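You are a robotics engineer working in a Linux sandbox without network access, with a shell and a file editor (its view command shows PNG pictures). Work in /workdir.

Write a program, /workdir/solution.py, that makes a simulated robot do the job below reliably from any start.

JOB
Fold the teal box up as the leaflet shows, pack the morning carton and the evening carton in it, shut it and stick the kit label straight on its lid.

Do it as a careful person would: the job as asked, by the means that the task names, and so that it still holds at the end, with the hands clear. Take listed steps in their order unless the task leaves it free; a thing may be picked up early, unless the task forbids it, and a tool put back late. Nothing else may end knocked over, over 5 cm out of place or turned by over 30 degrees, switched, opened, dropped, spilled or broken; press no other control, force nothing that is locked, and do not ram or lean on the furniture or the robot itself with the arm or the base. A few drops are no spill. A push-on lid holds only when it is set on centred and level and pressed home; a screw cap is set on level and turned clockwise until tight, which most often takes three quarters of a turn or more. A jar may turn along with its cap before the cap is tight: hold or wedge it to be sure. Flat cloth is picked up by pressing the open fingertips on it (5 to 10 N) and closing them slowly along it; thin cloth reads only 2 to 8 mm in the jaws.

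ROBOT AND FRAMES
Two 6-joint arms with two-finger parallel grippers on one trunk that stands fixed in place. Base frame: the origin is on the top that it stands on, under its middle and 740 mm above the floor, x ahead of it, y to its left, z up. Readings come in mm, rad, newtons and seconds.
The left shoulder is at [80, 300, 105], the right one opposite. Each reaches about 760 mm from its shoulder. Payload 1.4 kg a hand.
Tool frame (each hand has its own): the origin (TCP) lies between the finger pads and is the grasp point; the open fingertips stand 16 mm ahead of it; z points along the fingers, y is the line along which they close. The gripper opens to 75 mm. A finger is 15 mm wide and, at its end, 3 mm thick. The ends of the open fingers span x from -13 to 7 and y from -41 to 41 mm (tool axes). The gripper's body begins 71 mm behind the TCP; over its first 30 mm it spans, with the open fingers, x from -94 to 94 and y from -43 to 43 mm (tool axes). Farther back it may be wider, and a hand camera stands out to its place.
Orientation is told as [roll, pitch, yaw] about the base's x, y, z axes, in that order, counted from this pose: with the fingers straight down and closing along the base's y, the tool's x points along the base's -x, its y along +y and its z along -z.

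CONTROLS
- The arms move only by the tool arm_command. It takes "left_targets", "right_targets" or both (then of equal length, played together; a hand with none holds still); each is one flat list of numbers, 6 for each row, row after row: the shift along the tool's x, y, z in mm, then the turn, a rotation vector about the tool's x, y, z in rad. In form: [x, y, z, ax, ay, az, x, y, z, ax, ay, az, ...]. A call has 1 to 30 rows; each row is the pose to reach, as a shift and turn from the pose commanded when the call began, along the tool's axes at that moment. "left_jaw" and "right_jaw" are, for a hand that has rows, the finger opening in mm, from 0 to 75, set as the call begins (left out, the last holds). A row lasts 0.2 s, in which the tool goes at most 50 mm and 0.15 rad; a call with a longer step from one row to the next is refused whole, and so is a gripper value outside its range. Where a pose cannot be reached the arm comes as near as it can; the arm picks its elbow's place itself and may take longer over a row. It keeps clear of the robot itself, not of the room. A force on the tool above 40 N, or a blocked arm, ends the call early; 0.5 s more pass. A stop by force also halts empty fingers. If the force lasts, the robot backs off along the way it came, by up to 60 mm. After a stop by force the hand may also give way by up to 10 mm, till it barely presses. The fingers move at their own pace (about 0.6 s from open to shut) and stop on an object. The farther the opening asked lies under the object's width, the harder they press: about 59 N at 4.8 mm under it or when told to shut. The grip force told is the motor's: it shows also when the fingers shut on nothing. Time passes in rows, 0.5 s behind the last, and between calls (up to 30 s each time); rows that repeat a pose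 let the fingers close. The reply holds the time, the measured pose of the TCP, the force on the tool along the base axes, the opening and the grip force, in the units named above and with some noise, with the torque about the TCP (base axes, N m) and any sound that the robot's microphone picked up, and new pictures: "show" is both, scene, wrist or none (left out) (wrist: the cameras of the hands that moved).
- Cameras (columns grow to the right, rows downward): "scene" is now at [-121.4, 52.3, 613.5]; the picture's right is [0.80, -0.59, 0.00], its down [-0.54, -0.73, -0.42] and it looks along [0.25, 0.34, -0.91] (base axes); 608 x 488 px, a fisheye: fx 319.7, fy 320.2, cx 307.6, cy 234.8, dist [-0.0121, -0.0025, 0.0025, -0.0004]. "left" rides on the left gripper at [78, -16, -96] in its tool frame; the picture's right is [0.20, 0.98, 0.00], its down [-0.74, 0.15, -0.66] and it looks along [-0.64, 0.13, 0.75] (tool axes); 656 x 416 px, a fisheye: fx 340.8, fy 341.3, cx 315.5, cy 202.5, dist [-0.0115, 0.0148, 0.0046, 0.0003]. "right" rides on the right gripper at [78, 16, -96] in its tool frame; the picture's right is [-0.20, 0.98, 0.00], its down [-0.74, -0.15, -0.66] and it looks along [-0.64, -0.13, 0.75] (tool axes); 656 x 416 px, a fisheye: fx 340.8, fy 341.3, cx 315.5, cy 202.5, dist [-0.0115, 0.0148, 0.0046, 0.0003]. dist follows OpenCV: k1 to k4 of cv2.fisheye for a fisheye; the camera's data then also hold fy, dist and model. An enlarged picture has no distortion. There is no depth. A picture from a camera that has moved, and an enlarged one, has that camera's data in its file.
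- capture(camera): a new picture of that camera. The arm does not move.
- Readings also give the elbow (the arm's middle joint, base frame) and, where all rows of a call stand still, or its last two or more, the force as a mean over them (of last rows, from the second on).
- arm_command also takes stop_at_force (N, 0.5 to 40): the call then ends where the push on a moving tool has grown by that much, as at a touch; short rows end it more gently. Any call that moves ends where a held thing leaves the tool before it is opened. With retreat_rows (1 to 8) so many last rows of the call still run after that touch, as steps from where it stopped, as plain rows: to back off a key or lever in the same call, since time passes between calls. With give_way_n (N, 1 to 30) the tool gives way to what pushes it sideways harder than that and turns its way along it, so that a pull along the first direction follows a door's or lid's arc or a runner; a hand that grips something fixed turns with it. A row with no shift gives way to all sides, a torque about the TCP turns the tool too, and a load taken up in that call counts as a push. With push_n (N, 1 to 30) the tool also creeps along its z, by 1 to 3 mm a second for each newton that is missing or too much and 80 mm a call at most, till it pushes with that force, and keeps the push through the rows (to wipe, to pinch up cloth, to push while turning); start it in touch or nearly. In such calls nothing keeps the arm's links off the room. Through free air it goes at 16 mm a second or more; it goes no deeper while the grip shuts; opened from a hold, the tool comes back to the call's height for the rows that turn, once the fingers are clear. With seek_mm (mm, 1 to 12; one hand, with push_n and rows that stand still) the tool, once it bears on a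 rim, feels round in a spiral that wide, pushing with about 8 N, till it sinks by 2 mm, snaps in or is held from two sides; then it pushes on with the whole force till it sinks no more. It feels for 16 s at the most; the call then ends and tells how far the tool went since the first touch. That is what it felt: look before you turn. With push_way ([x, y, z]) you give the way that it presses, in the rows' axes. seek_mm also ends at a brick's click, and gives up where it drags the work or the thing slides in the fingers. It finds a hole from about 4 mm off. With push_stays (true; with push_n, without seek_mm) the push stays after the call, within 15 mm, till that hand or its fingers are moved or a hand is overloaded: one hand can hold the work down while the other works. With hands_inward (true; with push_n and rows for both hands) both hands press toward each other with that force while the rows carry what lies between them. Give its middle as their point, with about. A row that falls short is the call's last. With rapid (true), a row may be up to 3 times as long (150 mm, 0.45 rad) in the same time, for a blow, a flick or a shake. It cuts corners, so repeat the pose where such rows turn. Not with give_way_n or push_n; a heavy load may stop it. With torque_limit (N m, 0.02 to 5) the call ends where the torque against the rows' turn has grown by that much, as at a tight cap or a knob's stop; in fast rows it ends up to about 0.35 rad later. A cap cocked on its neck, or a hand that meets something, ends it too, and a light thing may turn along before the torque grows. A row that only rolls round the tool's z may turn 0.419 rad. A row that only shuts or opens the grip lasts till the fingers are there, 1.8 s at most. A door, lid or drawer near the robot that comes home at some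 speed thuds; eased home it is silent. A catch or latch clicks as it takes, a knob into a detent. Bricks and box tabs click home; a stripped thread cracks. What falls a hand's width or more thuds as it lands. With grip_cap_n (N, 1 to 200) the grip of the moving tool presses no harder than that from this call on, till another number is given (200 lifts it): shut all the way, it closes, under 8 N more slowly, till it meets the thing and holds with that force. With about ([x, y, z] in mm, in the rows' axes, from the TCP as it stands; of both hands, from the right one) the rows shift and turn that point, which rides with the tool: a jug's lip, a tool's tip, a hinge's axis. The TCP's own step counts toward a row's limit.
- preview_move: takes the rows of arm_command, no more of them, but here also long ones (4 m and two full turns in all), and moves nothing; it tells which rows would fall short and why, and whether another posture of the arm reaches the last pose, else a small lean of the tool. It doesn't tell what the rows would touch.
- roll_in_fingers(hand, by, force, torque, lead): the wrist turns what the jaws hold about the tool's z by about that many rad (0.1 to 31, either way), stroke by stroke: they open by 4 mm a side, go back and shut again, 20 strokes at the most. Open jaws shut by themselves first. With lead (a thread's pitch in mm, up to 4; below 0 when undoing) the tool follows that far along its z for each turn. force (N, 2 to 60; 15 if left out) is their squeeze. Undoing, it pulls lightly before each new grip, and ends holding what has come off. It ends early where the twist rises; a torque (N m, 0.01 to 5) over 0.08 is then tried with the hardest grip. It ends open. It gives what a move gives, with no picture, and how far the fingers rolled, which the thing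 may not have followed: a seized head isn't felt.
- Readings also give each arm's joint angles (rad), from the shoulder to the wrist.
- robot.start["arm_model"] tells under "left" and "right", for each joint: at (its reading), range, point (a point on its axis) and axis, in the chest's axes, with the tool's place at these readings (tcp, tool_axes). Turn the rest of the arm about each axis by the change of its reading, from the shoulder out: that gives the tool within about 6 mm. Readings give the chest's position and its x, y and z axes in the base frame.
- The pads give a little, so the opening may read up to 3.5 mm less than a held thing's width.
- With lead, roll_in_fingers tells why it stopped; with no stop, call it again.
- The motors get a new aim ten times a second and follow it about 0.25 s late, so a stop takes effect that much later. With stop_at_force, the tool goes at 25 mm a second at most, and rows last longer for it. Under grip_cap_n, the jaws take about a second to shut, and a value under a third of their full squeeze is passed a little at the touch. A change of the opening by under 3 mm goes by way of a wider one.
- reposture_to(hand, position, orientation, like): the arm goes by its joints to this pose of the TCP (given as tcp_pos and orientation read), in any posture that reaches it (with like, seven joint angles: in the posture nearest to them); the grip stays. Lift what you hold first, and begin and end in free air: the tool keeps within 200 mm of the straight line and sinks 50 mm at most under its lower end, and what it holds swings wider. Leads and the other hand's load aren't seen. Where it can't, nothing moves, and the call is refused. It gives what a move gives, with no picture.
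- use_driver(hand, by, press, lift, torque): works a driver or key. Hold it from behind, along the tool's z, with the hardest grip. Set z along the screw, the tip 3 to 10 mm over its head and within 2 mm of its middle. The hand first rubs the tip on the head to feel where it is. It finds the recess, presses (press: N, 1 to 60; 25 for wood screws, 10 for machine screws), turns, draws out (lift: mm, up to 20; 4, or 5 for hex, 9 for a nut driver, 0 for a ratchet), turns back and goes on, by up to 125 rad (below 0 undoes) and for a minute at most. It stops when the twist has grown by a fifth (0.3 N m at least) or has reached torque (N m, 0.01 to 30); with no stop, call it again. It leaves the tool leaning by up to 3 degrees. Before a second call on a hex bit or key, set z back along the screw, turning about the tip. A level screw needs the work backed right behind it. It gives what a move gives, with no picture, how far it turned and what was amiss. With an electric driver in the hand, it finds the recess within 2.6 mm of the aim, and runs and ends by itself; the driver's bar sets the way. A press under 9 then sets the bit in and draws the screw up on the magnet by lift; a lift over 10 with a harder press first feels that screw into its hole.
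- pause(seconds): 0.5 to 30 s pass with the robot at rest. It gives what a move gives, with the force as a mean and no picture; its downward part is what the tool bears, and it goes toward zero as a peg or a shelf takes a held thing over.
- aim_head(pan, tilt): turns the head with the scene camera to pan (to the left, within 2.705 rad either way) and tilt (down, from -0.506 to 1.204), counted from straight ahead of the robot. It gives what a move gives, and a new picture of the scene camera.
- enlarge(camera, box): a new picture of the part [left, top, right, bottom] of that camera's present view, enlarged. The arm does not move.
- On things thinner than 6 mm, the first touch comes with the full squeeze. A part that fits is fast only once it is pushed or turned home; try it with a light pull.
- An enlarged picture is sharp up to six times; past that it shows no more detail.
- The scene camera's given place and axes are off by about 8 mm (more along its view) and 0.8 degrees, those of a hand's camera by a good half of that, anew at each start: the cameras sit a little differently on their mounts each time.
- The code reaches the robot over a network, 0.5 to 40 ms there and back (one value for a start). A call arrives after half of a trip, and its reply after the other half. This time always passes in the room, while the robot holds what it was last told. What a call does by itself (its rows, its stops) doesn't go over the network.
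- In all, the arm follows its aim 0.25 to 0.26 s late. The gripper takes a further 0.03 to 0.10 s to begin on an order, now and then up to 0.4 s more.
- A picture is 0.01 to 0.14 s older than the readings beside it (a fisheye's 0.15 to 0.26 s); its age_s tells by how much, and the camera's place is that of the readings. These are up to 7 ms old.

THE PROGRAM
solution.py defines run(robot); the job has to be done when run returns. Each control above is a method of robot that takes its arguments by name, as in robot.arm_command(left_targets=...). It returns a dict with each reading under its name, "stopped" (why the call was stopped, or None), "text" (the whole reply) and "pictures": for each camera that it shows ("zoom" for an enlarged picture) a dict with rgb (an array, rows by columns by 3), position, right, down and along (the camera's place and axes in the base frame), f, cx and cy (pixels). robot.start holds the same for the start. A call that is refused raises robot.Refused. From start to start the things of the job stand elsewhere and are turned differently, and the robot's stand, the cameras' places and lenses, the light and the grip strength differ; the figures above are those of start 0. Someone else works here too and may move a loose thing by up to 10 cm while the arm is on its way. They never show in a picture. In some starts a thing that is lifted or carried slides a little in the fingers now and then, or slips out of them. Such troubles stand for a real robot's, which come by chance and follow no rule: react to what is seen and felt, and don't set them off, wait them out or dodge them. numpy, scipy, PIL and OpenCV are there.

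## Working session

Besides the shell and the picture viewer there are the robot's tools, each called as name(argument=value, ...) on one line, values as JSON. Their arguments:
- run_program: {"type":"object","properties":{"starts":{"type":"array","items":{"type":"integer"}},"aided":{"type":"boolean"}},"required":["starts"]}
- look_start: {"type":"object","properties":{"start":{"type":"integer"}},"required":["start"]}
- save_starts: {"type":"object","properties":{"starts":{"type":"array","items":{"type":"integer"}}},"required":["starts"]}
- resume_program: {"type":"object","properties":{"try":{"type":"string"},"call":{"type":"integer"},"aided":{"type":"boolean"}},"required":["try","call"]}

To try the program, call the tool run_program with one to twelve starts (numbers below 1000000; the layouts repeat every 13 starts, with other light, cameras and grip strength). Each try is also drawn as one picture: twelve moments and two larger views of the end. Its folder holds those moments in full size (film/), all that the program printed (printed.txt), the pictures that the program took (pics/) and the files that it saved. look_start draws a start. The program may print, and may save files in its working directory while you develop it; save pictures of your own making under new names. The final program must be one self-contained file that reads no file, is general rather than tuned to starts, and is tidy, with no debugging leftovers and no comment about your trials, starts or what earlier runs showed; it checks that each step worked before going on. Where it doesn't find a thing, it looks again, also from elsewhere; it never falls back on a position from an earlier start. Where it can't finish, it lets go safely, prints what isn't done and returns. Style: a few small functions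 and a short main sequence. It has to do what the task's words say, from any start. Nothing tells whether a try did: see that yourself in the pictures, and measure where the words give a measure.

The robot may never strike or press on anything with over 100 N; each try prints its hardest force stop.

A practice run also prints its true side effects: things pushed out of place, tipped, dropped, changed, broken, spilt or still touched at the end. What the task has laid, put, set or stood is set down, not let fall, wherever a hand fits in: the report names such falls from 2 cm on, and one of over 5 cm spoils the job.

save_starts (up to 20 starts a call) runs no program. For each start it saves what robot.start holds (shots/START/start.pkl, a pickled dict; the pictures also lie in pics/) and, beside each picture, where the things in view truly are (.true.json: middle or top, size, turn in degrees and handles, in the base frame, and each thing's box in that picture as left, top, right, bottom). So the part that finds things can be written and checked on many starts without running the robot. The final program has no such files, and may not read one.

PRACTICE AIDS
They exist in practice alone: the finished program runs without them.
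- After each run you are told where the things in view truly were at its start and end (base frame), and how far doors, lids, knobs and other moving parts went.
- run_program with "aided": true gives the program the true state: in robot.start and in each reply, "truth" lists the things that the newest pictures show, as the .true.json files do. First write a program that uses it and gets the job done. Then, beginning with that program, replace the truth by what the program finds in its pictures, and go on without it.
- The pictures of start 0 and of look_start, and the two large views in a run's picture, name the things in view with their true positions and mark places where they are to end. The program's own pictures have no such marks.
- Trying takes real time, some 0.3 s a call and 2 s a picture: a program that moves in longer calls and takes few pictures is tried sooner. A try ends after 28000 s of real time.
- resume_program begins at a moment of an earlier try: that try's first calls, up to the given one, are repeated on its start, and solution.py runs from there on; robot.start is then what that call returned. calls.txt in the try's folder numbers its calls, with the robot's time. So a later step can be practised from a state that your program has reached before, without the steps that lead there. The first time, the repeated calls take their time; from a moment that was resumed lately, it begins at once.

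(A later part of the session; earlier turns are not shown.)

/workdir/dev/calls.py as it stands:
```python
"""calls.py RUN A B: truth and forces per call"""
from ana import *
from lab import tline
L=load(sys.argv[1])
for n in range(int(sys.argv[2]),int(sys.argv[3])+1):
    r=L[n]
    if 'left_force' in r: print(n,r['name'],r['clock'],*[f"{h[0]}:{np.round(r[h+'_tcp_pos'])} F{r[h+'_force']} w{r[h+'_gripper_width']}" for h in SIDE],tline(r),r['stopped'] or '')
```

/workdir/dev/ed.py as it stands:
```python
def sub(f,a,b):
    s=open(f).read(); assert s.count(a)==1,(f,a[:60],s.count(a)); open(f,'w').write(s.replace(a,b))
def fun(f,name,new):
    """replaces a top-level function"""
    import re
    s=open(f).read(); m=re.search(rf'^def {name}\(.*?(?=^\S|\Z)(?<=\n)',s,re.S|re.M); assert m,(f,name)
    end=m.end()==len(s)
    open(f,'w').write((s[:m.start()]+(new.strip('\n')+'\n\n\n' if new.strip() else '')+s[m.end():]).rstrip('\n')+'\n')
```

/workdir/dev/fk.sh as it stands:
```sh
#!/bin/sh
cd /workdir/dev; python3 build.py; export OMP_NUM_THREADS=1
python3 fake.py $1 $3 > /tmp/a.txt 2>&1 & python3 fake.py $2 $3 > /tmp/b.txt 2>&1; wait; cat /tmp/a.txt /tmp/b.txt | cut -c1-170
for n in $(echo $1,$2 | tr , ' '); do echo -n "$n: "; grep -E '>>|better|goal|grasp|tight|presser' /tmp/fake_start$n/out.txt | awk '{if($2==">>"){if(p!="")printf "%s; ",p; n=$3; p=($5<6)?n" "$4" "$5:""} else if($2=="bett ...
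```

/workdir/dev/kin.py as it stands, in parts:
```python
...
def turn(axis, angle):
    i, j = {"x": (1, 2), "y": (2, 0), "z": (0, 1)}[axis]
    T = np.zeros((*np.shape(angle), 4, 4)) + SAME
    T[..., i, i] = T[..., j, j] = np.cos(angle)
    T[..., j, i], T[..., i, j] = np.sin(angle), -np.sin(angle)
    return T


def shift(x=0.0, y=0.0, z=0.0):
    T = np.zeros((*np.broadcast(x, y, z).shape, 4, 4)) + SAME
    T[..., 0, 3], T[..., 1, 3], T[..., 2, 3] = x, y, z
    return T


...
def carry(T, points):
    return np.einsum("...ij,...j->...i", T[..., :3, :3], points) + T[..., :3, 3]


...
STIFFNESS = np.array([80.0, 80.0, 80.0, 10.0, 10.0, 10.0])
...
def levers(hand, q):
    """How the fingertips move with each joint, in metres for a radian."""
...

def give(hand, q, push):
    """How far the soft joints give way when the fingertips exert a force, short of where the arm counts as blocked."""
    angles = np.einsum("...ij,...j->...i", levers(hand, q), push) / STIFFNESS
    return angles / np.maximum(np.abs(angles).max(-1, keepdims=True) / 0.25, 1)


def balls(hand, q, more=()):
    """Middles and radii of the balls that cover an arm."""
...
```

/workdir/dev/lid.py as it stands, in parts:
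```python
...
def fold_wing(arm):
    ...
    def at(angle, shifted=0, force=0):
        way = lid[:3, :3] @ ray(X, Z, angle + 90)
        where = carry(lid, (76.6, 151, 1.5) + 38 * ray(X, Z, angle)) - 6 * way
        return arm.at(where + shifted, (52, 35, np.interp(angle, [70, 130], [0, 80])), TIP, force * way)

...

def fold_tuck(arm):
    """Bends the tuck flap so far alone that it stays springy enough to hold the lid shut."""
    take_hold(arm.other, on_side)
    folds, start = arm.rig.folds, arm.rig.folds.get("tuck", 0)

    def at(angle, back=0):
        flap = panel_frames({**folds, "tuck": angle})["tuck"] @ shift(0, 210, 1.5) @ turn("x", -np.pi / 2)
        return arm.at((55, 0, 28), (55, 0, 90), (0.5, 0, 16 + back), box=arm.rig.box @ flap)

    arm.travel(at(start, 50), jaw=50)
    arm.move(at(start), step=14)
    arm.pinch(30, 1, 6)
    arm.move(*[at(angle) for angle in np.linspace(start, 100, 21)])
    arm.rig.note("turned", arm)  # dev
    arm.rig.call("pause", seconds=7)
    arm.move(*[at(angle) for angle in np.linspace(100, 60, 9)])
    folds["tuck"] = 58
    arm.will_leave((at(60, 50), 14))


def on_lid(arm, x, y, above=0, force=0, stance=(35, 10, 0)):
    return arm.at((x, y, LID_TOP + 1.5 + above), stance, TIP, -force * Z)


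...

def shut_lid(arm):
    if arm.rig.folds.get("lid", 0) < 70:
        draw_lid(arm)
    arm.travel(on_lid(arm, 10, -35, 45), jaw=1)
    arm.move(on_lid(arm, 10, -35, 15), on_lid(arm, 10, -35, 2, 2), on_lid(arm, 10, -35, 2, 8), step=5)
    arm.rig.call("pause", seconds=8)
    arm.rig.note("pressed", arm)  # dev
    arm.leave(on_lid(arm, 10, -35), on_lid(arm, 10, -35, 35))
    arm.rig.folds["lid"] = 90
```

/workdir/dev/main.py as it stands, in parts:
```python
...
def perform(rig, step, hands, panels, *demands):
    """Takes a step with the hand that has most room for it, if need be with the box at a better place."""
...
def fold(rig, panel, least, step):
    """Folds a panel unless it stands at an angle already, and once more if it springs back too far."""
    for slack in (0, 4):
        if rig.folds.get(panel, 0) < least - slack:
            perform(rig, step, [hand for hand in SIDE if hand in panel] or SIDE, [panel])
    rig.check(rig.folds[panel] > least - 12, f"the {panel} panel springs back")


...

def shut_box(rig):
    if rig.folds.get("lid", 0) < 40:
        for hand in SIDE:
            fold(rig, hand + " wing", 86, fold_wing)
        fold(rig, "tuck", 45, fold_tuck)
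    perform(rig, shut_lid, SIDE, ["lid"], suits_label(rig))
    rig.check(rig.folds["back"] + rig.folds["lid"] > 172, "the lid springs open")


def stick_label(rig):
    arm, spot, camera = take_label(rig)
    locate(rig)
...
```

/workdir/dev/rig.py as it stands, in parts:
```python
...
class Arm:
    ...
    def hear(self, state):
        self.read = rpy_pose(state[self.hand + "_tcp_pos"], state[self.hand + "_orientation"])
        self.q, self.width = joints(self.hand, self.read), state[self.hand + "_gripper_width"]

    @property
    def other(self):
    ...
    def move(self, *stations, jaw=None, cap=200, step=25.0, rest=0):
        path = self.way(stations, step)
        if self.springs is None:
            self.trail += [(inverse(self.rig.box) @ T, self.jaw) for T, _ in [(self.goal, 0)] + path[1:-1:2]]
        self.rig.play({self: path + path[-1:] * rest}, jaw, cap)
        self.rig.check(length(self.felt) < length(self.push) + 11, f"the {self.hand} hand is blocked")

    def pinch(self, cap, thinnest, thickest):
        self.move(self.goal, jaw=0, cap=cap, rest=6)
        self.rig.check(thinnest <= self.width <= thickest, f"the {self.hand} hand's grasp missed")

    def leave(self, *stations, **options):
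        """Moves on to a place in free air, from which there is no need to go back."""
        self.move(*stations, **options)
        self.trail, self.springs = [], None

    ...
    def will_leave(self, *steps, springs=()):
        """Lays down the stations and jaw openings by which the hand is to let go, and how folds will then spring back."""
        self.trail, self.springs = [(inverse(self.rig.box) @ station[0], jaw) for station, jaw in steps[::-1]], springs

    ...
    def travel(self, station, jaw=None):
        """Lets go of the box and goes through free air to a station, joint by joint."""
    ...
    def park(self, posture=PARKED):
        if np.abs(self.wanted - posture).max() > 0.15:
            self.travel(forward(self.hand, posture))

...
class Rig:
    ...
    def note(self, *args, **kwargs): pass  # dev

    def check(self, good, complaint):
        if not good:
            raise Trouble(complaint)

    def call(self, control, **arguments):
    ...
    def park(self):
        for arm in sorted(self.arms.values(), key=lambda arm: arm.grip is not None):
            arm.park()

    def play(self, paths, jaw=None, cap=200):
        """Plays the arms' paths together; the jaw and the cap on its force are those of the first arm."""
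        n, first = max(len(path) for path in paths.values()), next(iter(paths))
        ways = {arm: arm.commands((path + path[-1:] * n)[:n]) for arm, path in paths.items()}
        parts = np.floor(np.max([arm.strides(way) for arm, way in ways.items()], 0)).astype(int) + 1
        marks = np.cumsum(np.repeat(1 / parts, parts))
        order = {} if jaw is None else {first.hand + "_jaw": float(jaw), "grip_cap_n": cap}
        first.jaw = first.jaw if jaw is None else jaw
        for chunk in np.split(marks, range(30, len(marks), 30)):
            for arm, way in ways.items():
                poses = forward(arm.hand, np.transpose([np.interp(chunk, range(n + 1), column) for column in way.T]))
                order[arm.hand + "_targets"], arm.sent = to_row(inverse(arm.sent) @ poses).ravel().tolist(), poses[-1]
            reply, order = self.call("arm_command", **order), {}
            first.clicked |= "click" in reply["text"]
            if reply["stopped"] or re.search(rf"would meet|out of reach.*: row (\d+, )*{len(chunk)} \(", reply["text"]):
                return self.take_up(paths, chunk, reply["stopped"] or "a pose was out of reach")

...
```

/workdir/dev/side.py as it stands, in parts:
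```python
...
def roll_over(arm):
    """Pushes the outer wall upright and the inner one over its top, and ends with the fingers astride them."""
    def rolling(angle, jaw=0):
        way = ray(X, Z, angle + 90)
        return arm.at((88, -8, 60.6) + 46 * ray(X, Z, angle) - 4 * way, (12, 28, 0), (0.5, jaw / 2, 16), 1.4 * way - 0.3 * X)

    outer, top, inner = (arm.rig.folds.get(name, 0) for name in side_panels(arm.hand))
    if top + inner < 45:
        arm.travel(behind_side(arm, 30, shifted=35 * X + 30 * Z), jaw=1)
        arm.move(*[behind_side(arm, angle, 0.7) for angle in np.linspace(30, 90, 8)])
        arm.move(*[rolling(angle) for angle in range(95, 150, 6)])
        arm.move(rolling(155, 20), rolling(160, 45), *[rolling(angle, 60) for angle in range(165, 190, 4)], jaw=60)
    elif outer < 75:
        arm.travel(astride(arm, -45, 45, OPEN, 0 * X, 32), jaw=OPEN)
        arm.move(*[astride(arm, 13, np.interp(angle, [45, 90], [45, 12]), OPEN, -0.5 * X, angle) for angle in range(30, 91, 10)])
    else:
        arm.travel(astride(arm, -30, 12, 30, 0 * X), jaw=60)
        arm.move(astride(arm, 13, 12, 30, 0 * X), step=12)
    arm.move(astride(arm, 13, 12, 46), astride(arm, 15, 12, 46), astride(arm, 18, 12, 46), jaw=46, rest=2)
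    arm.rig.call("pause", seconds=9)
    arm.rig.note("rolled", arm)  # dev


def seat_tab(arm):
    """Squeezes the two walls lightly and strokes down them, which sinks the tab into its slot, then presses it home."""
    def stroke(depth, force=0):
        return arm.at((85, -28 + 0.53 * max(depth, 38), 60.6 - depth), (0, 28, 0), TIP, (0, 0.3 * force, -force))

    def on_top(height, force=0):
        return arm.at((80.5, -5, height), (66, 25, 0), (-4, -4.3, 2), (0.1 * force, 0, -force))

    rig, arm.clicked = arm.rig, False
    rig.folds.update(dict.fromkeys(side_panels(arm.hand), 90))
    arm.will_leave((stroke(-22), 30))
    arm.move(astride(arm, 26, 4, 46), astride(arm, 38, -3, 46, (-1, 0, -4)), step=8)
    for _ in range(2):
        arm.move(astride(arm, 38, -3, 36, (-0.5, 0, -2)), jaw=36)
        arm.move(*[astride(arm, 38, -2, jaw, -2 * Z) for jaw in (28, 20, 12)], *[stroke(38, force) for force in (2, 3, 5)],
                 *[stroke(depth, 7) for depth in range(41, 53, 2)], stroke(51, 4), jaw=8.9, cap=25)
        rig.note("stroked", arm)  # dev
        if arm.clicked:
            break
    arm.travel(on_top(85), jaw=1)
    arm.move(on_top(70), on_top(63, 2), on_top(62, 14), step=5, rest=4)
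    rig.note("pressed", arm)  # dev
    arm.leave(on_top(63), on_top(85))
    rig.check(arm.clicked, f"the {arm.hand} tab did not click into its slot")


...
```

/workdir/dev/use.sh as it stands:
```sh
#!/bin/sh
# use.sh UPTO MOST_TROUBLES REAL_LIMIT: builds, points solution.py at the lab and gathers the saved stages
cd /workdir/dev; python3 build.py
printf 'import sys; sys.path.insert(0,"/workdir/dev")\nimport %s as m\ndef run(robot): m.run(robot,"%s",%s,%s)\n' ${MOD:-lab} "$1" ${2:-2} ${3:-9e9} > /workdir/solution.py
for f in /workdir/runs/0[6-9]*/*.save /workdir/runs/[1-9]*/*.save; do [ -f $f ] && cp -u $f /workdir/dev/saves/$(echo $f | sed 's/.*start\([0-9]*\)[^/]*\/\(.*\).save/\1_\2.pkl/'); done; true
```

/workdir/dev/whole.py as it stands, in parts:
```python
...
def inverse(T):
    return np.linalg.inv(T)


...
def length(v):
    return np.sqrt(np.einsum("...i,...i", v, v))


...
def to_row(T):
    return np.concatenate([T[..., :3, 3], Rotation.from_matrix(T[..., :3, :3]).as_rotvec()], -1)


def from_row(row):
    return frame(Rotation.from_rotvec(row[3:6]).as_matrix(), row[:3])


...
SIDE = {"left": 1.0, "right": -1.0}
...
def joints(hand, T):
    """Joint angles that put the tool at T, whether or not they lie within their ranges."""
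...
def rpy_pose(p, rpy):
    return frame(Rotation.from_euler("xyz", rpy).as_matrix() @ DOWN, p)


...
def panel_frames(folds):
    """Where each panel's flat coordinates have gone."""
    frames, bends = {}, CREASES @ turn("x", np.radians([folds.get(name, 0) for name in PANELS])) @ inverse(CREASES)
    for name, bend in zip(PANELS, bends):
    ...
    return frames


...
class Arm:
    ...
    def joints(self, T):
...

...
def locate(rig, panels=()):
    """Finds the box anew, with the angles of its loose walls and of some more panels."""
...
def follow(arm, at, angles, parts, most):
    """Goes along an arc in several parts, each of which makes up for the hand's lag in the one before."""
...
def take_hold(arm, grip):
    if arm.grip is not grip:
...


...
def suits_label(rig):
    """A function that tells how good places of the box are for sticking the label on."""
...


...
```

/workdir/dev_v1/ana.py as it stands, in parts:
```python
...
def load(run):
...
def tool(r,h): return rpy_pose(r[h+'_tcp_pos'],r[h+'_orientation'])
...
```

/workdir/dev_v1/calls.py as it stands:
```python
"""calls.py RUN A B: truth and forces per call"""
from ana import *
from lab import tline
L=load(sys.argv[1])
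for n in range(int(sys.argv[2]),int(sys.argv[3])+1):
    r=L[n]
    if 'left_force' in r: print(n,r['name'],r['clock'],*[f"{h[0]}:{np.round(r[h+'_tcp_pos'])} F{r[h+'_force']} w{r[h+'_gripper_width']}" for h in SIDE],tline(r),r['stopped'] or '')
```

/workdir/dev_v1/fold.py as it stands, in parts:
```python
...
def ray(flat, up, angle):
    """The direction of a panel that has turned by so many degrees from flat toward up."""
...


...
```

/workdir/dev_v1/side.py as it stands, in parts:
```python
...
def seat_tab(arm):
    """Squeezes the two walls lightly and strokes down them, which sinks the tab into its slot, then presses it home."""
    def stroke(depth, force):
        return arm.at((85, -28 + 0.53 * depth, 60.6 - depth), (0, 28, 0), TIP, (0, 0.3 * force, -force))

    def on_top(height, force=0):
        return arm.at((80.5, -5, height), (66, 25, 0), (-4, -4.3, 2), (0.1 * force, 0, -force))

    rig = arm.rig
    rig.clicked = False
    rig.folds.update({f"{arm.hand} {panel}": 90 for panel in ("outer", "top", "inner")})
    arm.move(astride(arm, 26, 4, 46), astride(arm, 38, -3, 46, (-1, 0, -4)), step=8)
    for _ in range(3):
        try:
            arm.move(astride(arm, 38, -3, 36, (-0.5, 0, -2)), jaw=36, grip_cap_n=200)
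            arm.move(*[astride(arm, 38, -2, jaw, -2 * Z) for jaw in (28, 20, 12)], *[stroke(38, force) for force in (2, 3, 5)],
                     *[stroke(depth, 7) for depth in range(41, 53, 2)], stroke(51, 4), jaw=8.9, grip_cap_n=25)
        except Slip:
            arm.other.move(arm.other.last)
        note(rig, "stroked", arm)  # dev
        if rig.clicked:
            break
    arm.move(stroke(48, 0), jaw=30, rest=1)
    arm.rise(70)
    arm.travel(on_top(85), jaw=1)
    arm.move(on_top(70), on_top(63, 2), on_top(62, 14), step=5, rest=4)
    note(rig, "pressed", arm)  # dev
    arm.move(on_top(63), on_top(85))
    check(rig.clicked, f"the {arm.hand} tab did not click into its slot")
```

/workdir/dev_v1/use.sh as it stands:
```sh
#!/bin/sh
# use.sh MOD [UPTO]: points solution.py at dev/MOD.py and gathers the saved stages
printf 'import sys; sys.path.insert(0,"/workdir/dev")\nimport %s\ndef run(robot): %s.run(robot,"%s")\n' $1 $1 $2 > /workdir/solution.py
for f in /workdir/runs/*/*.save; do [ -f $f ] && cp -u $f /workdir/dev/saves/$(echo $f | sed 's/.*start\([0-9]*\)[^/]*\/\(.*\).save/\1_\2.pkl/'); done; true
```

```bash
cd /workdir/dev; grep -o "<[^>]*>" ../runs/072*/out.txt; cat > t_.py <<'EOF'
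from ana import *
from whole import *
import re
# reconstruct commanded poses
for run in ('72_10','71_10','69_10'):
    L=load(run);sent={h:tool(L[0],h) for h in SIDE};ok={h:0 for h in SIDE}
    d=pickle.load(open(sorted(glob.glob('saves/10_568*'))[0],'rb'));sent={h:d['arms'][h]['sent'] for h in SIDE}
    for n,r in L.items():
        if r['name']=='reposture_to': sent[r['kw']['hand']]=rpy_pose(r['kw']['position'],r['kw']['orientation'])
        if r['name']!='arm_command': continue
        for h in SIDE:
            if h+'_targets' in r['kw']:
                rows=np.reshape(r['kw'][h+'_targets'],(-1,6));sent[h]=sent[h]@from_row(rows[-1]);e=to_row(inverse(tool(r,h))@sent[h])
                if length(e[:3])>45 or r['stopped']: print(run,n,h,len(rows),round(length(e[:3])),round(length(e[3:]),2),(joints(h,sent[h])-joints(h,tool(r,h))).round(2),(r['stopped'] or '')[:70])
        if r['stopped']: sent={h:tool(r,h) for h in SIDE}
EOF
python3 t_.py; grep -h -B1 "was blocked" ../runs/0[0-6]*/out.txt | cut -c1-200
```

```text
<295:stopped in row 11 (right hand): the held thing left the tool; the commanded pose is now the measured one>
<296:heard: click>
<360:stopped in row 13 (left hand): the arm was blocked; the commanded pose is now the measured one>Traceback (most recent call last):
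  File "/workdir/dev/t_.py", line 7, in <module>
    d=pickle.load(open(sorted(glob.glob('saves/10_568*'))[0],'rb'));sent={h:d['arms'][h]['sent'] for h in SIDE}
                       ~~~~~~~~~~~~~~~~~~~~~~~~~~~~~~~~~~^^^
IndexError: list index out of range
```

```bash
cd /workdir/dev; sed -i "s/10_568/10_56/" t_.py; python3 t_.py; grep -h -o ".\{60\}was blocked.\{30\}" ../runs/0[0-6]*/out.txt | cut -c1-200
```

```text
72_10 281 left 13 64 0.25 [ 0.01  0.04  0.05  0.15  0.1  -0.04] 
72_10 295 right 14 24 0.04 [-0.03  0.05  0.04 -0.05 -0.01 -0.02] stopped in row 11 (right hand): the held thing left the tool; the comm
72_10 296 left 6 62 0.24 [ 0.01  0.05  0.04  0.15  0.09 -0.05] 
72_10 302 right 14 89 0.33 [-0.    0.05  0.06  0.23  0.08 -0.05] 
72_10 318 left 13 67 0.26 [ 0.    0.05  0.05  0.16  0.1  -0.05] 
72_10 335 right 14 89 0.33 [-0.    0.06  0.06  0.23  0.08 -0.05] 
72_10 360 left 13 110 0.39 [ 0.    0.05  0.06  0.28  0.02 -0.05] stopped in row 13 (left hand): the arm was blocked; the commanded pose
71_10 281 left 5 68 0.27 [ 0.    0.04  0.05  0.18  0.11 -0.05] 
71_10 287 right 16 47 0.17 [ 0.02  0.02 -0.02 -0.14 -0.08  0.05] 
71_10 309 left 5 49 0.21 [ 0.    0.03  0.04  0.03  0.2  -0.06] 
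71_10 325 right 14 151 0.54 [-0.01  0.07  0.08  0.37  0.02 -0.06] stopped in row 14 (right hand): the arm was blocked (hand on something
69_10 281 left 5 67 0.27 [-0.    0.04  0.05  0.17  0.11 -0.05] 
69_10 297 right 14 95 0.35 [-0.    0.06  0.06  0.25  0.07 -0.06] 
69_10 336 left 14 59 0.22 [-0.    0.06  0.05  0.07  0.17 -0.06] 
```

```bash
cd /workdir/dev; cat > e_.py <<'EOF'
from ed import *
fun('kin.py','give','''
def give(hand, q, push):
    """How far the soft joints give way when the fingertips exert a force, short of where the arm would count as blocked."""
    arms = levers(hand, q)
    angles = np.einsum("...ij,...j->...i", arms, push) / STIFFNESS
    return angles / np.maximum(length(np.einsum("...ij,...i->...j", arms, angles)) / 0.078, 1)[..., None]
''')
sub('rig.py','''            first.clicked |= "click" in reply["text"]
''','')
sub('rig.py','''        self.q, self.width = joints(self.hand, self.read), state[self.hand + "_gripper_width"]
''','''        self.q, self.width = joints(self.hand, self.read), state[self.hand + "_gripper_width"]
        self.clicked |= "heard: click" in state.get("text", "")
''')
sub('side.py','''    rig, arm.clicked = arm.rig, False
''','''    rig = arm.rig
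''')
sub('side.py','''    outer, top, inner = (''','''    arm.clicked = False
    outer, top, inner = (''')
EOF
python3 e_.py; sh use.sh "" 2 1500; grep -h -o "heard: [^>]*" ../runs/*/out.txt | sort | uniq -c;  OMP_NUM_THREADS=1 python3 fake.py 10 fold_ears
```

```text
      8 heard: click
      1 heard: thud, thud
10 calls 54 time 153 box [257.  -10.   -1.6]
```

resume_program(try="068_start10", call=268, aided=true)

```text
start 10: the program ran to its end; ended at 1041 s after 203 calls; force stops 0; side effects: tk box lid is still touched; tk box flap is still touched; tk box right roll is still touched; picture: runs/073_start10/film.png
truly, at the start (base frame, mm): teal box middle [262.0, -20.0, 2.0], turned 93.0 degrees; morning carton middle [205.0, -449.0, 9.0], turned 78.0 degrees; teal box inside top [258.0, -20.0, 3.0], turned 93.0 degrees; evening carton middle [261.0, -321.0, 9.0], turned 141.0 degrees; kit label middle [266.0, 375.0, 75.0], turned 127.0 degrees; label feeder middle [234.0, 351.0, 38.0], turned 127.0 degrees; teal box left inner wall middle [273.0, -202.0, 2.0], turned to -0.0 degrees (shut 90.0, open 0.0); teal box left wall top middle [271.0, -170.0, 2.0], turned to -0.0 degrees (shut 90.0, open 0.0); teal box left front ear middle [348.0, -122.0, 2.0], turned to -0.0 degrees (shut 90.0, open 0.0); teal box right inner wall middle [251.0, 163.0, 2.0], turned to -0.0 degrees (shut 90.0, open 0.0); teal box left outer wall middle [269.0, -138.0, 2.0], turned to -0.0 degrees (shut 90.0, open 0.0); teal box right front ear middle [335.0, 92.0, 2.0], turned to -0.0 degrees (shut 90.0, open 0.0); teal box right wall top middle [253.0, 131.0, 2.0], turned to -0.0 degrees (shut 90.0, open 0.0); teal box right outer wall middle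 [255.0, 98.0, 2.0], turned to -0.0 degrees (shut 90.0, open 0.0); teal box left back ear middle [189.0, -132.0, 2.0], turned to 0.0 degrees (shut 90.0, open 0.0); teal box front wall middle [342.0, -15.0, 2.0], turned to 0.0 degrees (shut 90.0, open 0.0)
truly, at the end (base frame, mm): teal box middle [274.0, 18.0, 2.0], turned -108.0 degrees; morning carton middle [274.0, 17.0, 12.0], turned -108.0 degrees; evening carton middle [274.0, 20.0, 29.0], turned -106.0 degrees; kit label middle [266.0, 375.0, 75.0], turned 127.0 degrees; teal box right wall top middle [247.0, -62.0, 60.0], turned to 92.1 degrees (shut 90.0, open 0.0); teal box tuck flap middle [231.0, 32.0, 77.0], turned to 87.5 degrees (shut 90.0, open 0.0); teal box right lid wing middle [252.0, -56.0, 61.0], turned to 90.1 degrees (shut 90.0, open 0.0); teal box right outer wall middle [246.0, -66.0, 31.0], turned to 90.0 degrees (shut 90.0, open 0.0); teal box right inner wall middle [248.0, -59.0, 32.0], turned to 87.2 degrees (shut 90.0, open 0.0); teal box right front ear middle [220.0, -54.0, 29.0], turned to 89.5 degrees (shut 90.0, open 0.0); teal box lid middle [285.0, 15.0, 80.0], turned to 72.2 degrees (shut 90.0, open 0.0); teal box right back ear middle [278.0, -72.0, 32.0], turned to 89.8 degrees (shut 90.0, open 0.0); teal box front wall middle [225.0, 34.0, 31.0], turned to 91.3 degrees (shut 90.0, open 0.0); teal box left lid wing middle [300.0, 90.0, 61.0], turned to 91.2 degrees (shut 90.0, open 0.0); teal box left wall top middle [300.0, 99.0, 60.0], turned to 91.3 degrees (shut 90.0, open 0.0); teal box left front ear middle [273.0, 108.0, 29.0], turned to 89.5 degrees (shut 90.0, open 0.0)
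truly, parts that move: teal box left inner wall turns from 90 (shut) to 0 (open) degrees: -0 at the start, -0 to 96.6 on the way, 87.3 at the end; teal box left wall top turns from 90 (shut) to 0 (open) degrees: -0 at the start, -0.1 to 96.1 on the way, 91.3 at the end; teal box left front ear turns from 90 (shut) to 0 (open) degrees: -0 at the start, -0 to 90.1 on the way, 89.5 at the end; teal box right inner wall turns from 90 (shut) to 0 (open) degrees: -0 at the start, -0 to 108.7 on the way, 87.2 at the end; teal box left outer wall turns from 90 (shut) to 0 (open) degrees: -0 at the start, -0 to 90.4 on the way, 89.5 at the end; teal box right front ear turns from 90 (shut) to 0 (open) degrees: -0 at the start, -0 to 90 on the way, 89.5 at the end; teal box right wall top turns from 90 (shut) to 0 (open) degrees: -0 at the start, -0 to 99.3 on the way, 92.1 at the end; teal box right outer wall turns from 90 (shut) to 0 (open) degrees: -0 at the start, -0 to 90.4 on the way, 90 at the end
```

```bash
cd /workdir/runs; cut -c1-170 073*/out.txt | grep -v -E 'gripped|landed|dragged|down|up |slid|===|follow' 
```

```text
[268] >> close_first_side right 14  
[271] located q0.91 B(294.2 16.5 -95.6) err(0.5 -0.2 -0.1) B68/68 F58/57 
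[277] located q0.98 B(292.0 20.1 -95.5) err(0.9 -0.3 -1.0) B68/69 
[281] wedged l:(67.8 7.8 45.9) e(0.5 3.1 4.5) F(-0.7 -0.4 -12.3) w0.0  box[291,24,2]-94/0 B88 F89 lBE84 lFE78 rBE87 rO46
[282] located q0.94 B(291.7 19.2 -95.4) err(1.8 -0.6 -1.0) B87/88 
[286] located q0.92 B(292.8 19.9 -95.2) err(1.0 0.5 -0.7) B87/88 
[292] rolled r:(67.8 -10.1 49.9) e(0.6 -2.1 2.6) F(-2.1 0.9 -2.3) w45.9  box[291,24,2]-94/0 F89 lBE83 lFE78 rI9 rT95
[295] stroked r:(84.4 -5.4 14.4) e(-0.6 -4.5 4.8) F(-0.4 2.8 -7.2) w10.6  box[291,24,1]-94/0 F89 lBE82 lFE78 rI108 rT70
[297] stroked r:(85.4 -8.3 6.3) e(0.4 -7.3 -3.3) F(0.5 2.0 -3.2) w9.6  box[292,23,2]-94/0 F89 lBE82 lFE77 rI95 rT86 <297:heard: click>
[300] pressed r:(63.5 -5.9 62.6) e(-1.9 -2.8 2.6) F(1.2 0.2 -10.2) w0.2  box[292,23,2]-94/0 lBE81 lFE77 rI84 rT95
[305] clamped r:(84.5 11.2 25.1) e(-0.5 -0.8 -0.9) F(0.4 0.5 -7.8) w8.9  box[292,23,1]-94/0 F90 lBE81 lFE76 rI86 rT95
[308] located q0.93 B(293.1 19.7 -95.2) err(0.3 -0.3 -0.7) B88/88 rO95/90 
[310] >> raise_side left -22  
[310] better left 14 [ 287.4  -10.3 -107.7]  
[312] located q0.94 B(288.4 -13.5 -108.3) err(-0.3 -0.8 -0.8) B87/88 
[321] located q0.94 B(288.0 -16.3 -108.4) err(0.6 -1.0 -0.9) B87/88 lO46/45 
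[322] >> close_second_side left 12  
[328] rolled l:(66.6 -9.1 48.1) e(-0.6 -1.1 0.8) F(-1.4 0.5 -0.9) w46.1  box[288,-13,1]-107/0 F85 lI10 lT95 rI86 rT94
[331] stroked l:(85.0 -4.1 13.0) e(0.0 -3.2 3.4) F(-0.2 2.7 -6.8) w9.4  box[288,-14,1]-107/0 F85 lI97 lT84 rI86 rT94 <331:heard: click>
[334] pressed l:(63.6 -8.0 64.0) e(-1.9 -4.9 4.0) F(1.0 0.2 -13.3) w0.3  box[288,-14,1]-107/0 F85 lI85 lT94 rI86 rT94
[337] located q0.92 B(290.0 -17.5 -108.2) err(0.2 1.0 -0.7) B88/88 lO90/90 
[341] grasp 21 right  
[344] hand sees morning 70.84 [-2.  0.  0.]  
[350] located q0.85 B(287.2 -18.1 -109.5) err(1.0 0.5 0.0) B88/88 
[351] put r:(-13.7 3.3 5.2) e(0.8 -1.7 -2.8) F(0.3 0.1 -0.8) w43.3  box[286,-14,1]-109/0 B88 F85 lI85 lT94 rI86
[356] grasp 21 right  
[359] hand sees evening 60.65 [ 23. -62.  -2.]  
[359] grasp 21 right  
[362] hand sees evening 80.87 [ 0. -1.  0.]  
[367] located q0.83 B(287.4 -18.2 -109.5) err(1.1 0.7 -0.0) B86/86 
[368] put r:(1.7 3.5 23.2) e(1.2 -1.5 -1.8) F(0.1 0.1 -1.3) w43.2  box[286,-14,2]-109/0 B86 F85 lI85 lT94 rI86 rT93
[373] >> fold_wing left 14  
[374] located q0.85 B(287.4 -18.3 -109.5) err(1.1 0.7 0.0) B86/86 
[378] clamped r:(83.6 -3.7 27.9) e(-1.4 1.3 1.9) F(0.4 0.8 -8.7) w8.7  box[285,-15,2]-109/0 B86 F85 lI85 rI87 rT93
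[379] located q0.86 B(285.4 -18.6 -109.4) err(0.8 -0.4 0.1) B85/86 
[388] located q0.74 B(285.3 -19.0 -109.5) err(1.2 -0.4 -0.1) B85/86 lW93/93 
[389] >> fold_wing right 15  
[392] located q0.87 B(282.6 -19.4 -111.8) err(0.3 0.7 -0.3) B87/86 
[396] clamped l:(84.0 -4.6 28.9) e(-1.0 0.4 2.9) F(0.1 1.7 -9.9) w9.0  box[281,-16,2]-111/0 B86 F84 lI86 lT94 lW92 rI87
[397] located q0.86 B(282.6 -19.4 -111.9) err(0.2 0.7 -0.5) B87/86 
TROUBLE the right hand is blocked ['fold_wing', 'fold_flap', 'move']
[399] then l:(85.0 -4.5 29.0) e(0.1 0.7 3.0) F(-0.1 1.3 -9.4) w9.0 r:(115.5 78.0 95.1) e(4.6 3.2 -4.7) F(-8.9 3.7 -5.9) w0.1  box[281,-16,2]-111/0 F84 lI86 lT94 lW92 rT92
[404] located q0.78 B(278.7 -15.4 -108.9) err(0.2 0.7 -0.5) B87/86 lid-3/-1 tuck1/-0 lW92/92 rW2/1 
[404] >> fold_wing right 9  
[405] located q0.80 B(278.4 -15.7 -108.9) err(0.6 0.5 -0.4) B86/86 
[409] clamped l:(84.3 -4.6 28.8) e(-0.7 0.4 2.8) F(-0.1 2.6 -11.1) w8.9  box[276,-13,2]-108/0 B86 F84 lT93 lW92 rI87
[410] located q0.81 B(278.3 -15.0 -110.0) err(-1.2 0.9 -1.6) B85/86 
[419] located q0.80 B(279.8 -15.6 -108.6) err(0.4 0.9 -1.1) B85/86 rW88/90 
[420] >> fold_tuck right -10  
[420] better right 14 [ 283.    11.4 -113.3]  
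[422] located q0.86 B(280.0 9.9 -114.0) err(0.4 2.0 -0.5) B85/86 
[427] turned r:(54.8 37.1 158.5) e(-0.2 -1.3 1.4) F(-0.5 0.8 -0.5) w2.4  box[279,13,2]-113/0 F84 lT93 lW91 lid3 rT92 rW90 tuck96
[432] located q0.87 B(281.4 9.4 -113.4) err(0.1 1.3 0.1) B87/86 tuck55/56 
[433] >> shut_lid left 15  
[436] located q0.85 B(277.6 13.4 -111.1) err(0.2 1.4 -0.6) B87/86 
[446] drawn l:(-6.9 -5.7 88.3) e(-3.3 24.8 22.3) F(-1.7 -1.5 -7.9) w46.6  box[275,17,2]-110/0 B91 F84 lW91 lid53 rI87 rT92 rW90 tuck133
[452] pressed l:(4.8 -34.4 69.4) e(-5.2 0.6 5.9) F(0.5 0.0 -8.3) w0.0  box[272,19,2]-107/0 F84 lT92 lW91 lid86 rI87 rT92 rW90 tuck24 <447:stopped in row 7 (left hand): th
[458] located q0.87 B(274.4 15.8 -108.2) err(-0.0 1.1 -0.8) B93/91 lid51/52 
TROUBLE the lid springs open []
[459] then l:(368.2 -61.9 210.6) e(1.0 -0.8 1.9) F(-0.1 0.3 -0.7) w0.0 r:(362.2 180.3 207.1) e(0.5 1.4 -1.7) F(-0.1 -0.3 0.8) w0.0  box[272,19,2]-107/0 lI87 lT92 lW91 rT9
[460] located q0.88 B(274.7 16.0 -108.3) err(-0.3 1.4 -0.8) B93/91 lid51/52 tuck57/46 lW92/91 rW88/90 
[460] >> shut_lid left 15  
[461] located q0.89 B(274.5 15.9 -108.3) err(-0.1 1.2 -0.8) B93/91 
[469] then l:(2.3 -27.6 84.1) e(-2.1 -14.3 5.5) F(-4.0 10.6 -9.6) w45.8 r:(81.5 -11.6 63.5) e(-1.9 -2.1 -0.3) F(2.1 0.0 -9.2) w0.0  box[274,18,2]-108/0 F91 lW91 lid72 rI8
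```

```bash
cd /workdir/runs; sed -n '/^\[436\]/,$p' 073*/out.txt | cut -c1-250 | grep -E 'follow|TROUB|then'; echo; grep -h -E "draw|follow|over|taken|lid" 057*/out.txt | cut -c1-200 | head -20; sed -n '/^def shut/,$p' ../dev_v1/lid.py; cd ../dev; python3 calls.py 73_10 397 399 | cut -c1-250
```

```text
[440] follow [88.  3. 76.  1.  0.] [ 0.4  0.2 -0.1] l:(2.7 32.4 183.3) e(0.6 -1.3 1.6) F(-0.5 0.4 -2.2) w44.6  box[275,17,2]-110/0 B86 F84 lW91 lid6 rI87 rT92 rW90 tuck76
[441] follow [ 90.   8. 105.   3.   1.] [ 0.8 -2.8 -2.6] l:(2.2 23.6 161.9) e(-0.3 1.8 4.2) F(-0.5 0.8 -3.5) w44.6  box[275,17,2]-110/0 B86 F84 lW91 lid11 rI87 rT92 rW90 tuck101
[442] follow [ 90.  20. 107.   3.   1.] [ 0.8 -5.7 -5. ] l:(2.5 9.9 151.4) e(-0.8 7.5 9.9) F(-0.6 0.8 -3.9) w44.6  box[275,17,2]-110/0 B90 F84 lW91 lid14 rI87 rT92 rW90 tuck107
[443] follow [ 90.  37. 109.   3.   1.] [1.  1.6 0.5] l:(2.4 -13.9 123.4) e(-1.7 5.7 9.6) F(-0.6 1.8 -3.8) w44.6  box[275,17,2]-110/0 F84 lT92 lW91 lid33 rI87 rT92 rW90 tuck109
[444] follow [ 90.  53. 112.   2.   1.] [ 2.4 -5.9 -6.7] l:(2.0 -16.2 106.2) e(-3.2 10.8 17.8) F(-1.5 3.3 -5.3) w44.9  box[275,17,2]-110/0 F84 lT92 lW91 lid41 rI87 rT92 rW90 tuck117
[445] follow [ 90.  70. 114.   2.   1.] [  3.8 -12.1 -14.1] l:(0.3 -10.6 87.0) e(-7.1 20.7 28.2) F(-1.5 2.8 -5.3) w45.3  box[275,17,2]-110/0 F84 lT92 lW91 lid51 rI87 rT92 rW90 tuck129
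TROUBLE the lid springs open []
[459] then l:(368.2 -61.9 210.6) e(1.0 -0.8 1.9) F(-0.1 0.3 -0.7) w0.0 r:(362.2 180.3 207.1) e(0.5 1.4 -1.7) F(-0.1 -0.3 0.8) w0.0  box[272,19,2]-107/0 lI87 lT92 lW91 rT92 rW90
[465] follow [92. 55. 78.  1.  0.] [-2.9  5.6  5.6] l:(4.0 -46.7 95.7) e(1.9 -5.0 -7.4) F(0.8 0.1 1.0) w45.5  box[272,19,2]-107/0 F84 lT92 lW91 lid61 rI87 rT92 rW90 tuck68
[466] follow [ 90.  59. 105.   3.   1.] [0.3 3.8 2.3] l:(3.9 -32.4 87.7) e(4.7 -11.8 -5.4) F(-2.0 5.9 -4.6) w45.7  box[272,19,2]-107/0 F84 lT92 lW91 lid66 rI87 rT92 rW90 tuck87
[467] follow [ 90.  61. 107.   3.   1.] [ 1.5  1.2 -0.3] l:(3.5 -30.1 87.5) e(4.0 -13.9 -3.9) F(-2.8 7.6 -6.0) w45.9  box[272,19,2]-108/0 F86 lT92 lW91 lid70 rI87 rT92 rW90 tuck85
[468] follow [ 90.  64. 109.   3.   1.] [ 3.4 -0.2 -2.4] l:(3.1 -29.0 86.9) e(2.0 -14.5 0.9) F(-3.8 9.6 -8.2) w45.9  box[273,19,2]-108/0 F87 lW91 lid70 rI87 rT92 rW90 tuck85
TROUBLE the left hand is blocked ['shut_lid', 'draw_lid', 'follow', 'move']
[469] then l:(2.3 -27.6 84.1) e(-2.1 -14.3 5.5) F(-4.0 10.6 -9.6) w45.8 r:(81.5 -11.6 63.5) e(-1.9 -2.1 -0.3) F(2.1 0.0 -9.2) w0.0  box[274,18,2]-108/0 F91 lW91 lid72 rI87 rT92 rW90 tuck88

[411] wing 156 l:(46.9 38.7 101.1) e(3.2 6.9 4.1) F(-0.7 0.1 -0.1) w0.0  box[248,-55,2]-100/0 B87 F84 lFE89 lI88 lO90 lT92 lW153 lid-3 rO90 rW77 tuck56
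[428] wing 156 r:(45.0 36.9 99.9) e(1.0 4.5 2.3) F(-0.5 0.4 0.0) w0.0  box[248,-55,2]-99/1 B86 F84 lFE89 lI88 lO90 lT92 lW90 lid-2 rO90 rW151 tuck56
[442] bent l:(0.1 3.7 147.1) e(0.1 1.6 1.5) F(0.1 0.0 -2.7) w44.8  box[249,-54,2]-99/0 B87 F84 lT91 lW90 lid11 rFE89 rI88 rO90 rT92 rW88 tuck102
[443] drawn 20 [ 0.4 -4.8 -3.9] l:(0.5 -10.2 137.6) e(0.5 5.7 6.8) F(-0.7 0.5 -3.3) w44.8  box[249,-54,2]-99/0 B91 F84 lT91 lW90 lid14 rFE89 rI88 rO90 rT92 rW88 tuck106
[444] drawn 37 [ 0.8 -0.3 -0.8] l:(-0.0 -31.1 111.8) e(-0.4 6.0 7.5) F(-0.1 0.4 -1.8) w44.6  box[249,-54,2]-99/0 B91 F84 lT91 lW90 lid33 rFE89 rI88 rO90 rT92 rW88 tuck108
[445] drawn 53 [ 1.1 -1.9 -2.3] l:(-0.2 -38.4 87.5) e(-1.4 8.0 10.0) F(-1.1 1.8 -3.1) w45.1  box[249,-54,2]-99/0 F84 lFE89 lT91 lW90 lid48 rFE89 rI88 rO90 rT92 rW88 tuck112
[446] drawn 70 [ 4.  -0.8 -3.7] l:(-3.0 -40.7 62.3) e(-5.3 8.7 13.9) F(-2.1 3.6 -5.2) w45.4  box[249,-54,2]-99/0 F84 lFE89 lT90 lW90 lid68 rFE89 rI88 rO90 rT92 rW88 tuck112
FAILED Slip('stopped in row 11 (left hand): the held thing left the tool; the commanded pose is now the measured one') ['shut2:9', 'shut_lid:85', 'move:139', 'play:236']
[450] then l:(-4.8 -87.4 133.2) e(3.0 -0.7 1.1) F(-0.1 -0.1 0.3) w44.6 r:(83.7 -9.2 89.5) e(2.4 0.0 -4.7) F(0.8 0.0 2.1) w0.0  box[251,-54,2]-99/0 B91 F84 lT90 lW90 lid79 rFE89 rI88 rO90 rT92 rW89 tuc
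def shut_lid(arm, holder):
    """One open finger bends the tuck flap under and draws the lid down by it, then the other one takes the lid over."""
    folds, lag = arm.rig.folds, np.zeros(3)
    front, rear = (5.8, 22.5, 16), (5.8, -22.5, 16)

    def on_tuck(back, lid, tuck, force=0, pull=0, shifted=(0, 0, 0)):
        flap = panel_frames({"back": back, "lid": lid, "tuck": tuck})["tuck"]
        return arm.at(carry(flap, (0, 248, 0)) + shifted, (35, 30, 90), front, flap[:3, :3] @ (0, pull, force))

    def on_lid(height, lean, force):
        return arm.at((0, -8, height), (35, lean, 90), rear, -force * Z)

    holder.travel(on_rim(holder, 30), jaw=1)
    holder.move(on_rim(holder, 8), on_rim(holder), on_rim(holder, force=12), step=6)
    note(arm.rig, "holding", holder, point=(3, -2, 16))  # dev
    start = [folds["back"], folds.get("lid", 0), folds["tuck"], 0.5, 0]
    bent = [90, start[1] + 8, 105, 2.6, 0.8]
    arm.travel(on_tuck(*start[:3], shifted=25 * Z), jaw=45)
    folds.update(back=90, lid=bent[1], tuck=105)  # dev
    arm.move(*[on_tuck(*state) for state in np.linspace(start, bent, 10)], step=10)
    note(arm.rig, "bent", arm, point=front)  # dev
    lag = arm.lag(on_tuck(*bent))
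    for states in np.array_split(np.linspace(bent, [90, 70, 114, 2.4, 1], 16), 4):
        folds.update(lid=states[-1, 1], tuck=states[-1, 2])  # dev
        arm.move(*[on_tuck(*state, lag) for state in states])
        behind = arm.lag(on_tuck(*states[-1]))
        lag = np.clip(lag + behind, -10, 10)
        note(arm.rig, f"drawn {states[-1, 1]:.0f} {behind}", arm, point=front)  # dev
        check(np.linalg.norm(behind) < 16, "the lid sticks")
    zoom(arm.rig)  # dev
    folds.update(lid=90, tuck=90)
    arm.move(on_lid(84, 26, 1), on_lid(63, -3, 3), on_lid(62, -3, 5), step=5)
    note(arm.rig, "shut", arm, point=rear)  # dev
    arm.rig.call("pause", seconds=10)
    note(arm.rig, "held", arm, point=rear)  # dev
    arm.move(on_lid(63, -3, 0), on_lid(110, -3, 0), step=10)
    holder.move(on_rim(holder), on_rim(holder, 30))
    note(arm.rig, "released")  # dev
398 arm_command 877.0 l:[299.  74.  32.] F[-0.9, 0.3, 9.2] w9.0 r:[ 287. -186.  137.] F[2.1, 0.2, 3.3] w0.1 box[281,-16,2]-111/0 B86 F84 lI86 lT94 lW92 rT92 
399 arm_command 878.3 l:[299.  74.  32.] F[-1.2, 1.3, 8.6] w9.0 r:[ 301. -158.  108.] F[-1.6, -3.4, 0.2] w0.1 box[281,-16,2]-111/0 F84 lI86 lT94 lW92 rT92 
```

```bash
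cd /workdir/dev; cat > e_.py <<'EOF'
from ed import *
sub('lid.py','(52, 35, np.interp(angle, [70, 130], [0, 80]))','(52, np.interp(angle, [0, 70], [16, 35]), np.interp(angle, [70, 130], [0, 80]))')
fun('lid.py','fold_tuck','''
def fold_tuck(arm):
    """Bends the tuck flap so far alone that it stays springy enough to hold the lid shut; a lid that leans is bent back."""
    def at(lid, tuck, back=0):
        flap = panel_frames({**folds, "lid": lid, "tuck": tuck})["tuck"] @ shift(0, 210, 1.5) @ turn("x", -np.pi / 2)
        return arm.at((55, 0, 28), (55, 0, 90), (0.5, 0, 16 + back), box=arm.rig.box @ flap)

    take_hold(arm.other, on_side)
    folds = arm.rig.folds
    start = folds.get("lid", 0), folds.get("tuck", 0)
    bent, end = (-0.2 * start[0], 100), (0.2 * start[0], 59)
    arm.travel(at(*start, 50), jaw=50)
    arm.move(at(*start), step=14)
    arm.pinch(30, 1, 6)
    arm.move(*[at(*angles) for angles in np.linspace(start, bent, 21)])
    arm.rig.note("turned", arm)  # dev
    arm.rig.call("pause", seconds=7)
    arm.move(*[at(*angles) for angles in np.linspace(bent, end, 9)])
    folds["lid"], folds["tuck"] = end
    arm.will_leave((at(*end, 50), 14))
''')
fun('lid.py','draw_lid','''
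def hold_rim(arm):
    def at(above, force=0):
        return arm.at((85.5, -12, 62 + above), (45, 10, 0), (3, -2, 16), -force * Z)

    arm.rig.park()
    locate(arm.rig)
    arm.travel(at(30), jaw=1)
    arm.move(at(8), at(0), at(0, 13), step=6)
    arm.will_leave((at(30), 1))


def draw_lid(arm):
    """A fingertip on the tuck flap first creases the lid, then bends the flap under and draws it in behind the front wall."""
    def at(state, shifted=0):
        back, lid, tuck, spot, force, pull = state
        flap = panel_frames({"back": back, "lid": lid, "tuck": tuck})["tuck"]
        return arm.at(carry(flap, (0, 210 + spot, 0)) + shifted, (35, 30, 90), (5.8, -2.5, 16), flap[:3, :3] @ (0, pull, force))

    hold_rim(arm.other)
    back, lid, tuck = (arm.rig.folds.get(name, 0) for name in ("back", "lid", "tuck"))
    start, begun, creased = (back, lid, tuck, 16, 0.4, 0), (90, lid + 6, 70, 16, 1.8, 0.6), (90, 70, 70, 16, 1.6, 0.5)
    eased, bent, drawn = (88, 40, 56, 29, 0, 0), (90, 46, 110, 29, 3, 0), (90, 71, 110, 29, 3, 0.7)
    arm.travel(at(start, 25 * Z)[0], jaw=1)
    arm.move(at(start), at(begun), step=7)
    follow(arm, at, np.linspace(begun, creased, 16), 4, 10)
    arm.rig.call("pause", seconds=7)
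    arm.leave(*[at(state) for state in np.linspace(creased, (86, 33, 52, 16, 0, 0), 8)], at((86, 35, 52, 29, 0, 0)))
    arm.rig.note("eased", arm)  # dev
    follow(arm, at, np.r_[np.linspace(eased, bent, 12), np.linspace(bent, drawn, 12)], 4, 6)
    arm.rig.call("pause", seconds=4)
    arm.rig.folds.update(back=90, lid=70, tuck=100)
    arm.leave(at((90, 71, 97, 29, 0, 0)), at((90, 71, 97, 29, 0, 0), (0, -22, 10)), step=5)
    arm.rig.note("drawn", arm)  # dev
''')
fun('lid.py','shut_lid','''
def shut_lid(arm):
    def at(angle, above=0, force=0):
        _, y, z = (0, 51.5, 1.5 + above) + 84 * ray(Z, -Y, angle)
        return on_lid(arm, 10, y, z, force)

    rig = arm.rig
    if rig.folds.get("lid", 0) < 60:
        draw_lid(arm)
        arm.park()
        locate(rig, ["lid", "tuck"])
    start = rig.folds["back"] + rig.folds["lid"] - 90
    rig.check(start > 58, "the tuck flap has not gone in")
    arm.travel(at(start, 30), jaw=1)
    arm.move(at(start, 8), *[at(angle, 0, 2) for angle in np.linspace(start, 90, 7)], at(90, 0, 9), step=8)
    rig.call("pause", seconds=8)
    rig.note("pressed", arm)  # dev
    arm.leave(at(90), at(90, 35))
    rig.folds.update(lid=90, tuck=90)
''')
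fun('main.py','shut_box','''
def shut_box(rig):
    if 28 < rig.folds.get("lid", 0) < 60:
        perform(rig, fold_tuck, SIDE, ["lid", "tuck"])
    if rig.folds.get("lid", 0) < 60:
        for hand in SIDE:
            fold(rig, hand + " wing", 86, fold_wing)
        fold(rig, "tuck", 45, fold_tuck)
    perform(rig, shut_lid, SIDE, ["lid"], suits_label(rig))
    rig.check(rig.folds["back"] + rig.folds["lid"] > 174, "the lid springs open")
''')
EOF
python3 e_.py; sh use.sh "" 3 3000; time sh fk.sh 10,3 4,7; grep === ../runs/073*/out.txt | tail -5
```

```text
10 calls 272 time 756 box [ 284.6 -120.5   -1.9]
3 calls 284 time 801 box [239.4 112.7  -1.3]
4 [66] gripped: Rcam/Rupper 3.1
4 [284] presser 18 (30, 12, 0): LIMIT right J6 -0.12
4 calls 291 time 816 box [311.1 -90.2  -1.7]
7 [278] presser 18 (30, 12, 0): LIMIT left J6 -0.11
7 calls 285 time 812 box [230.4  55.   -1.5]
10: 
3: 
4: goal 7 [159.3; 
7: 
=== call 373 t=823 real=457 shut_box
=== call 389 t=859 real=517 shut_box
=== call 420 t=921 real=615 shut_box
=== call 433 t=965 real=700 shut_box
=== call 459 t=1024 real=819 shut_box
real	2m33.439s
user	3m55.350s
sys	0m4.673s
```

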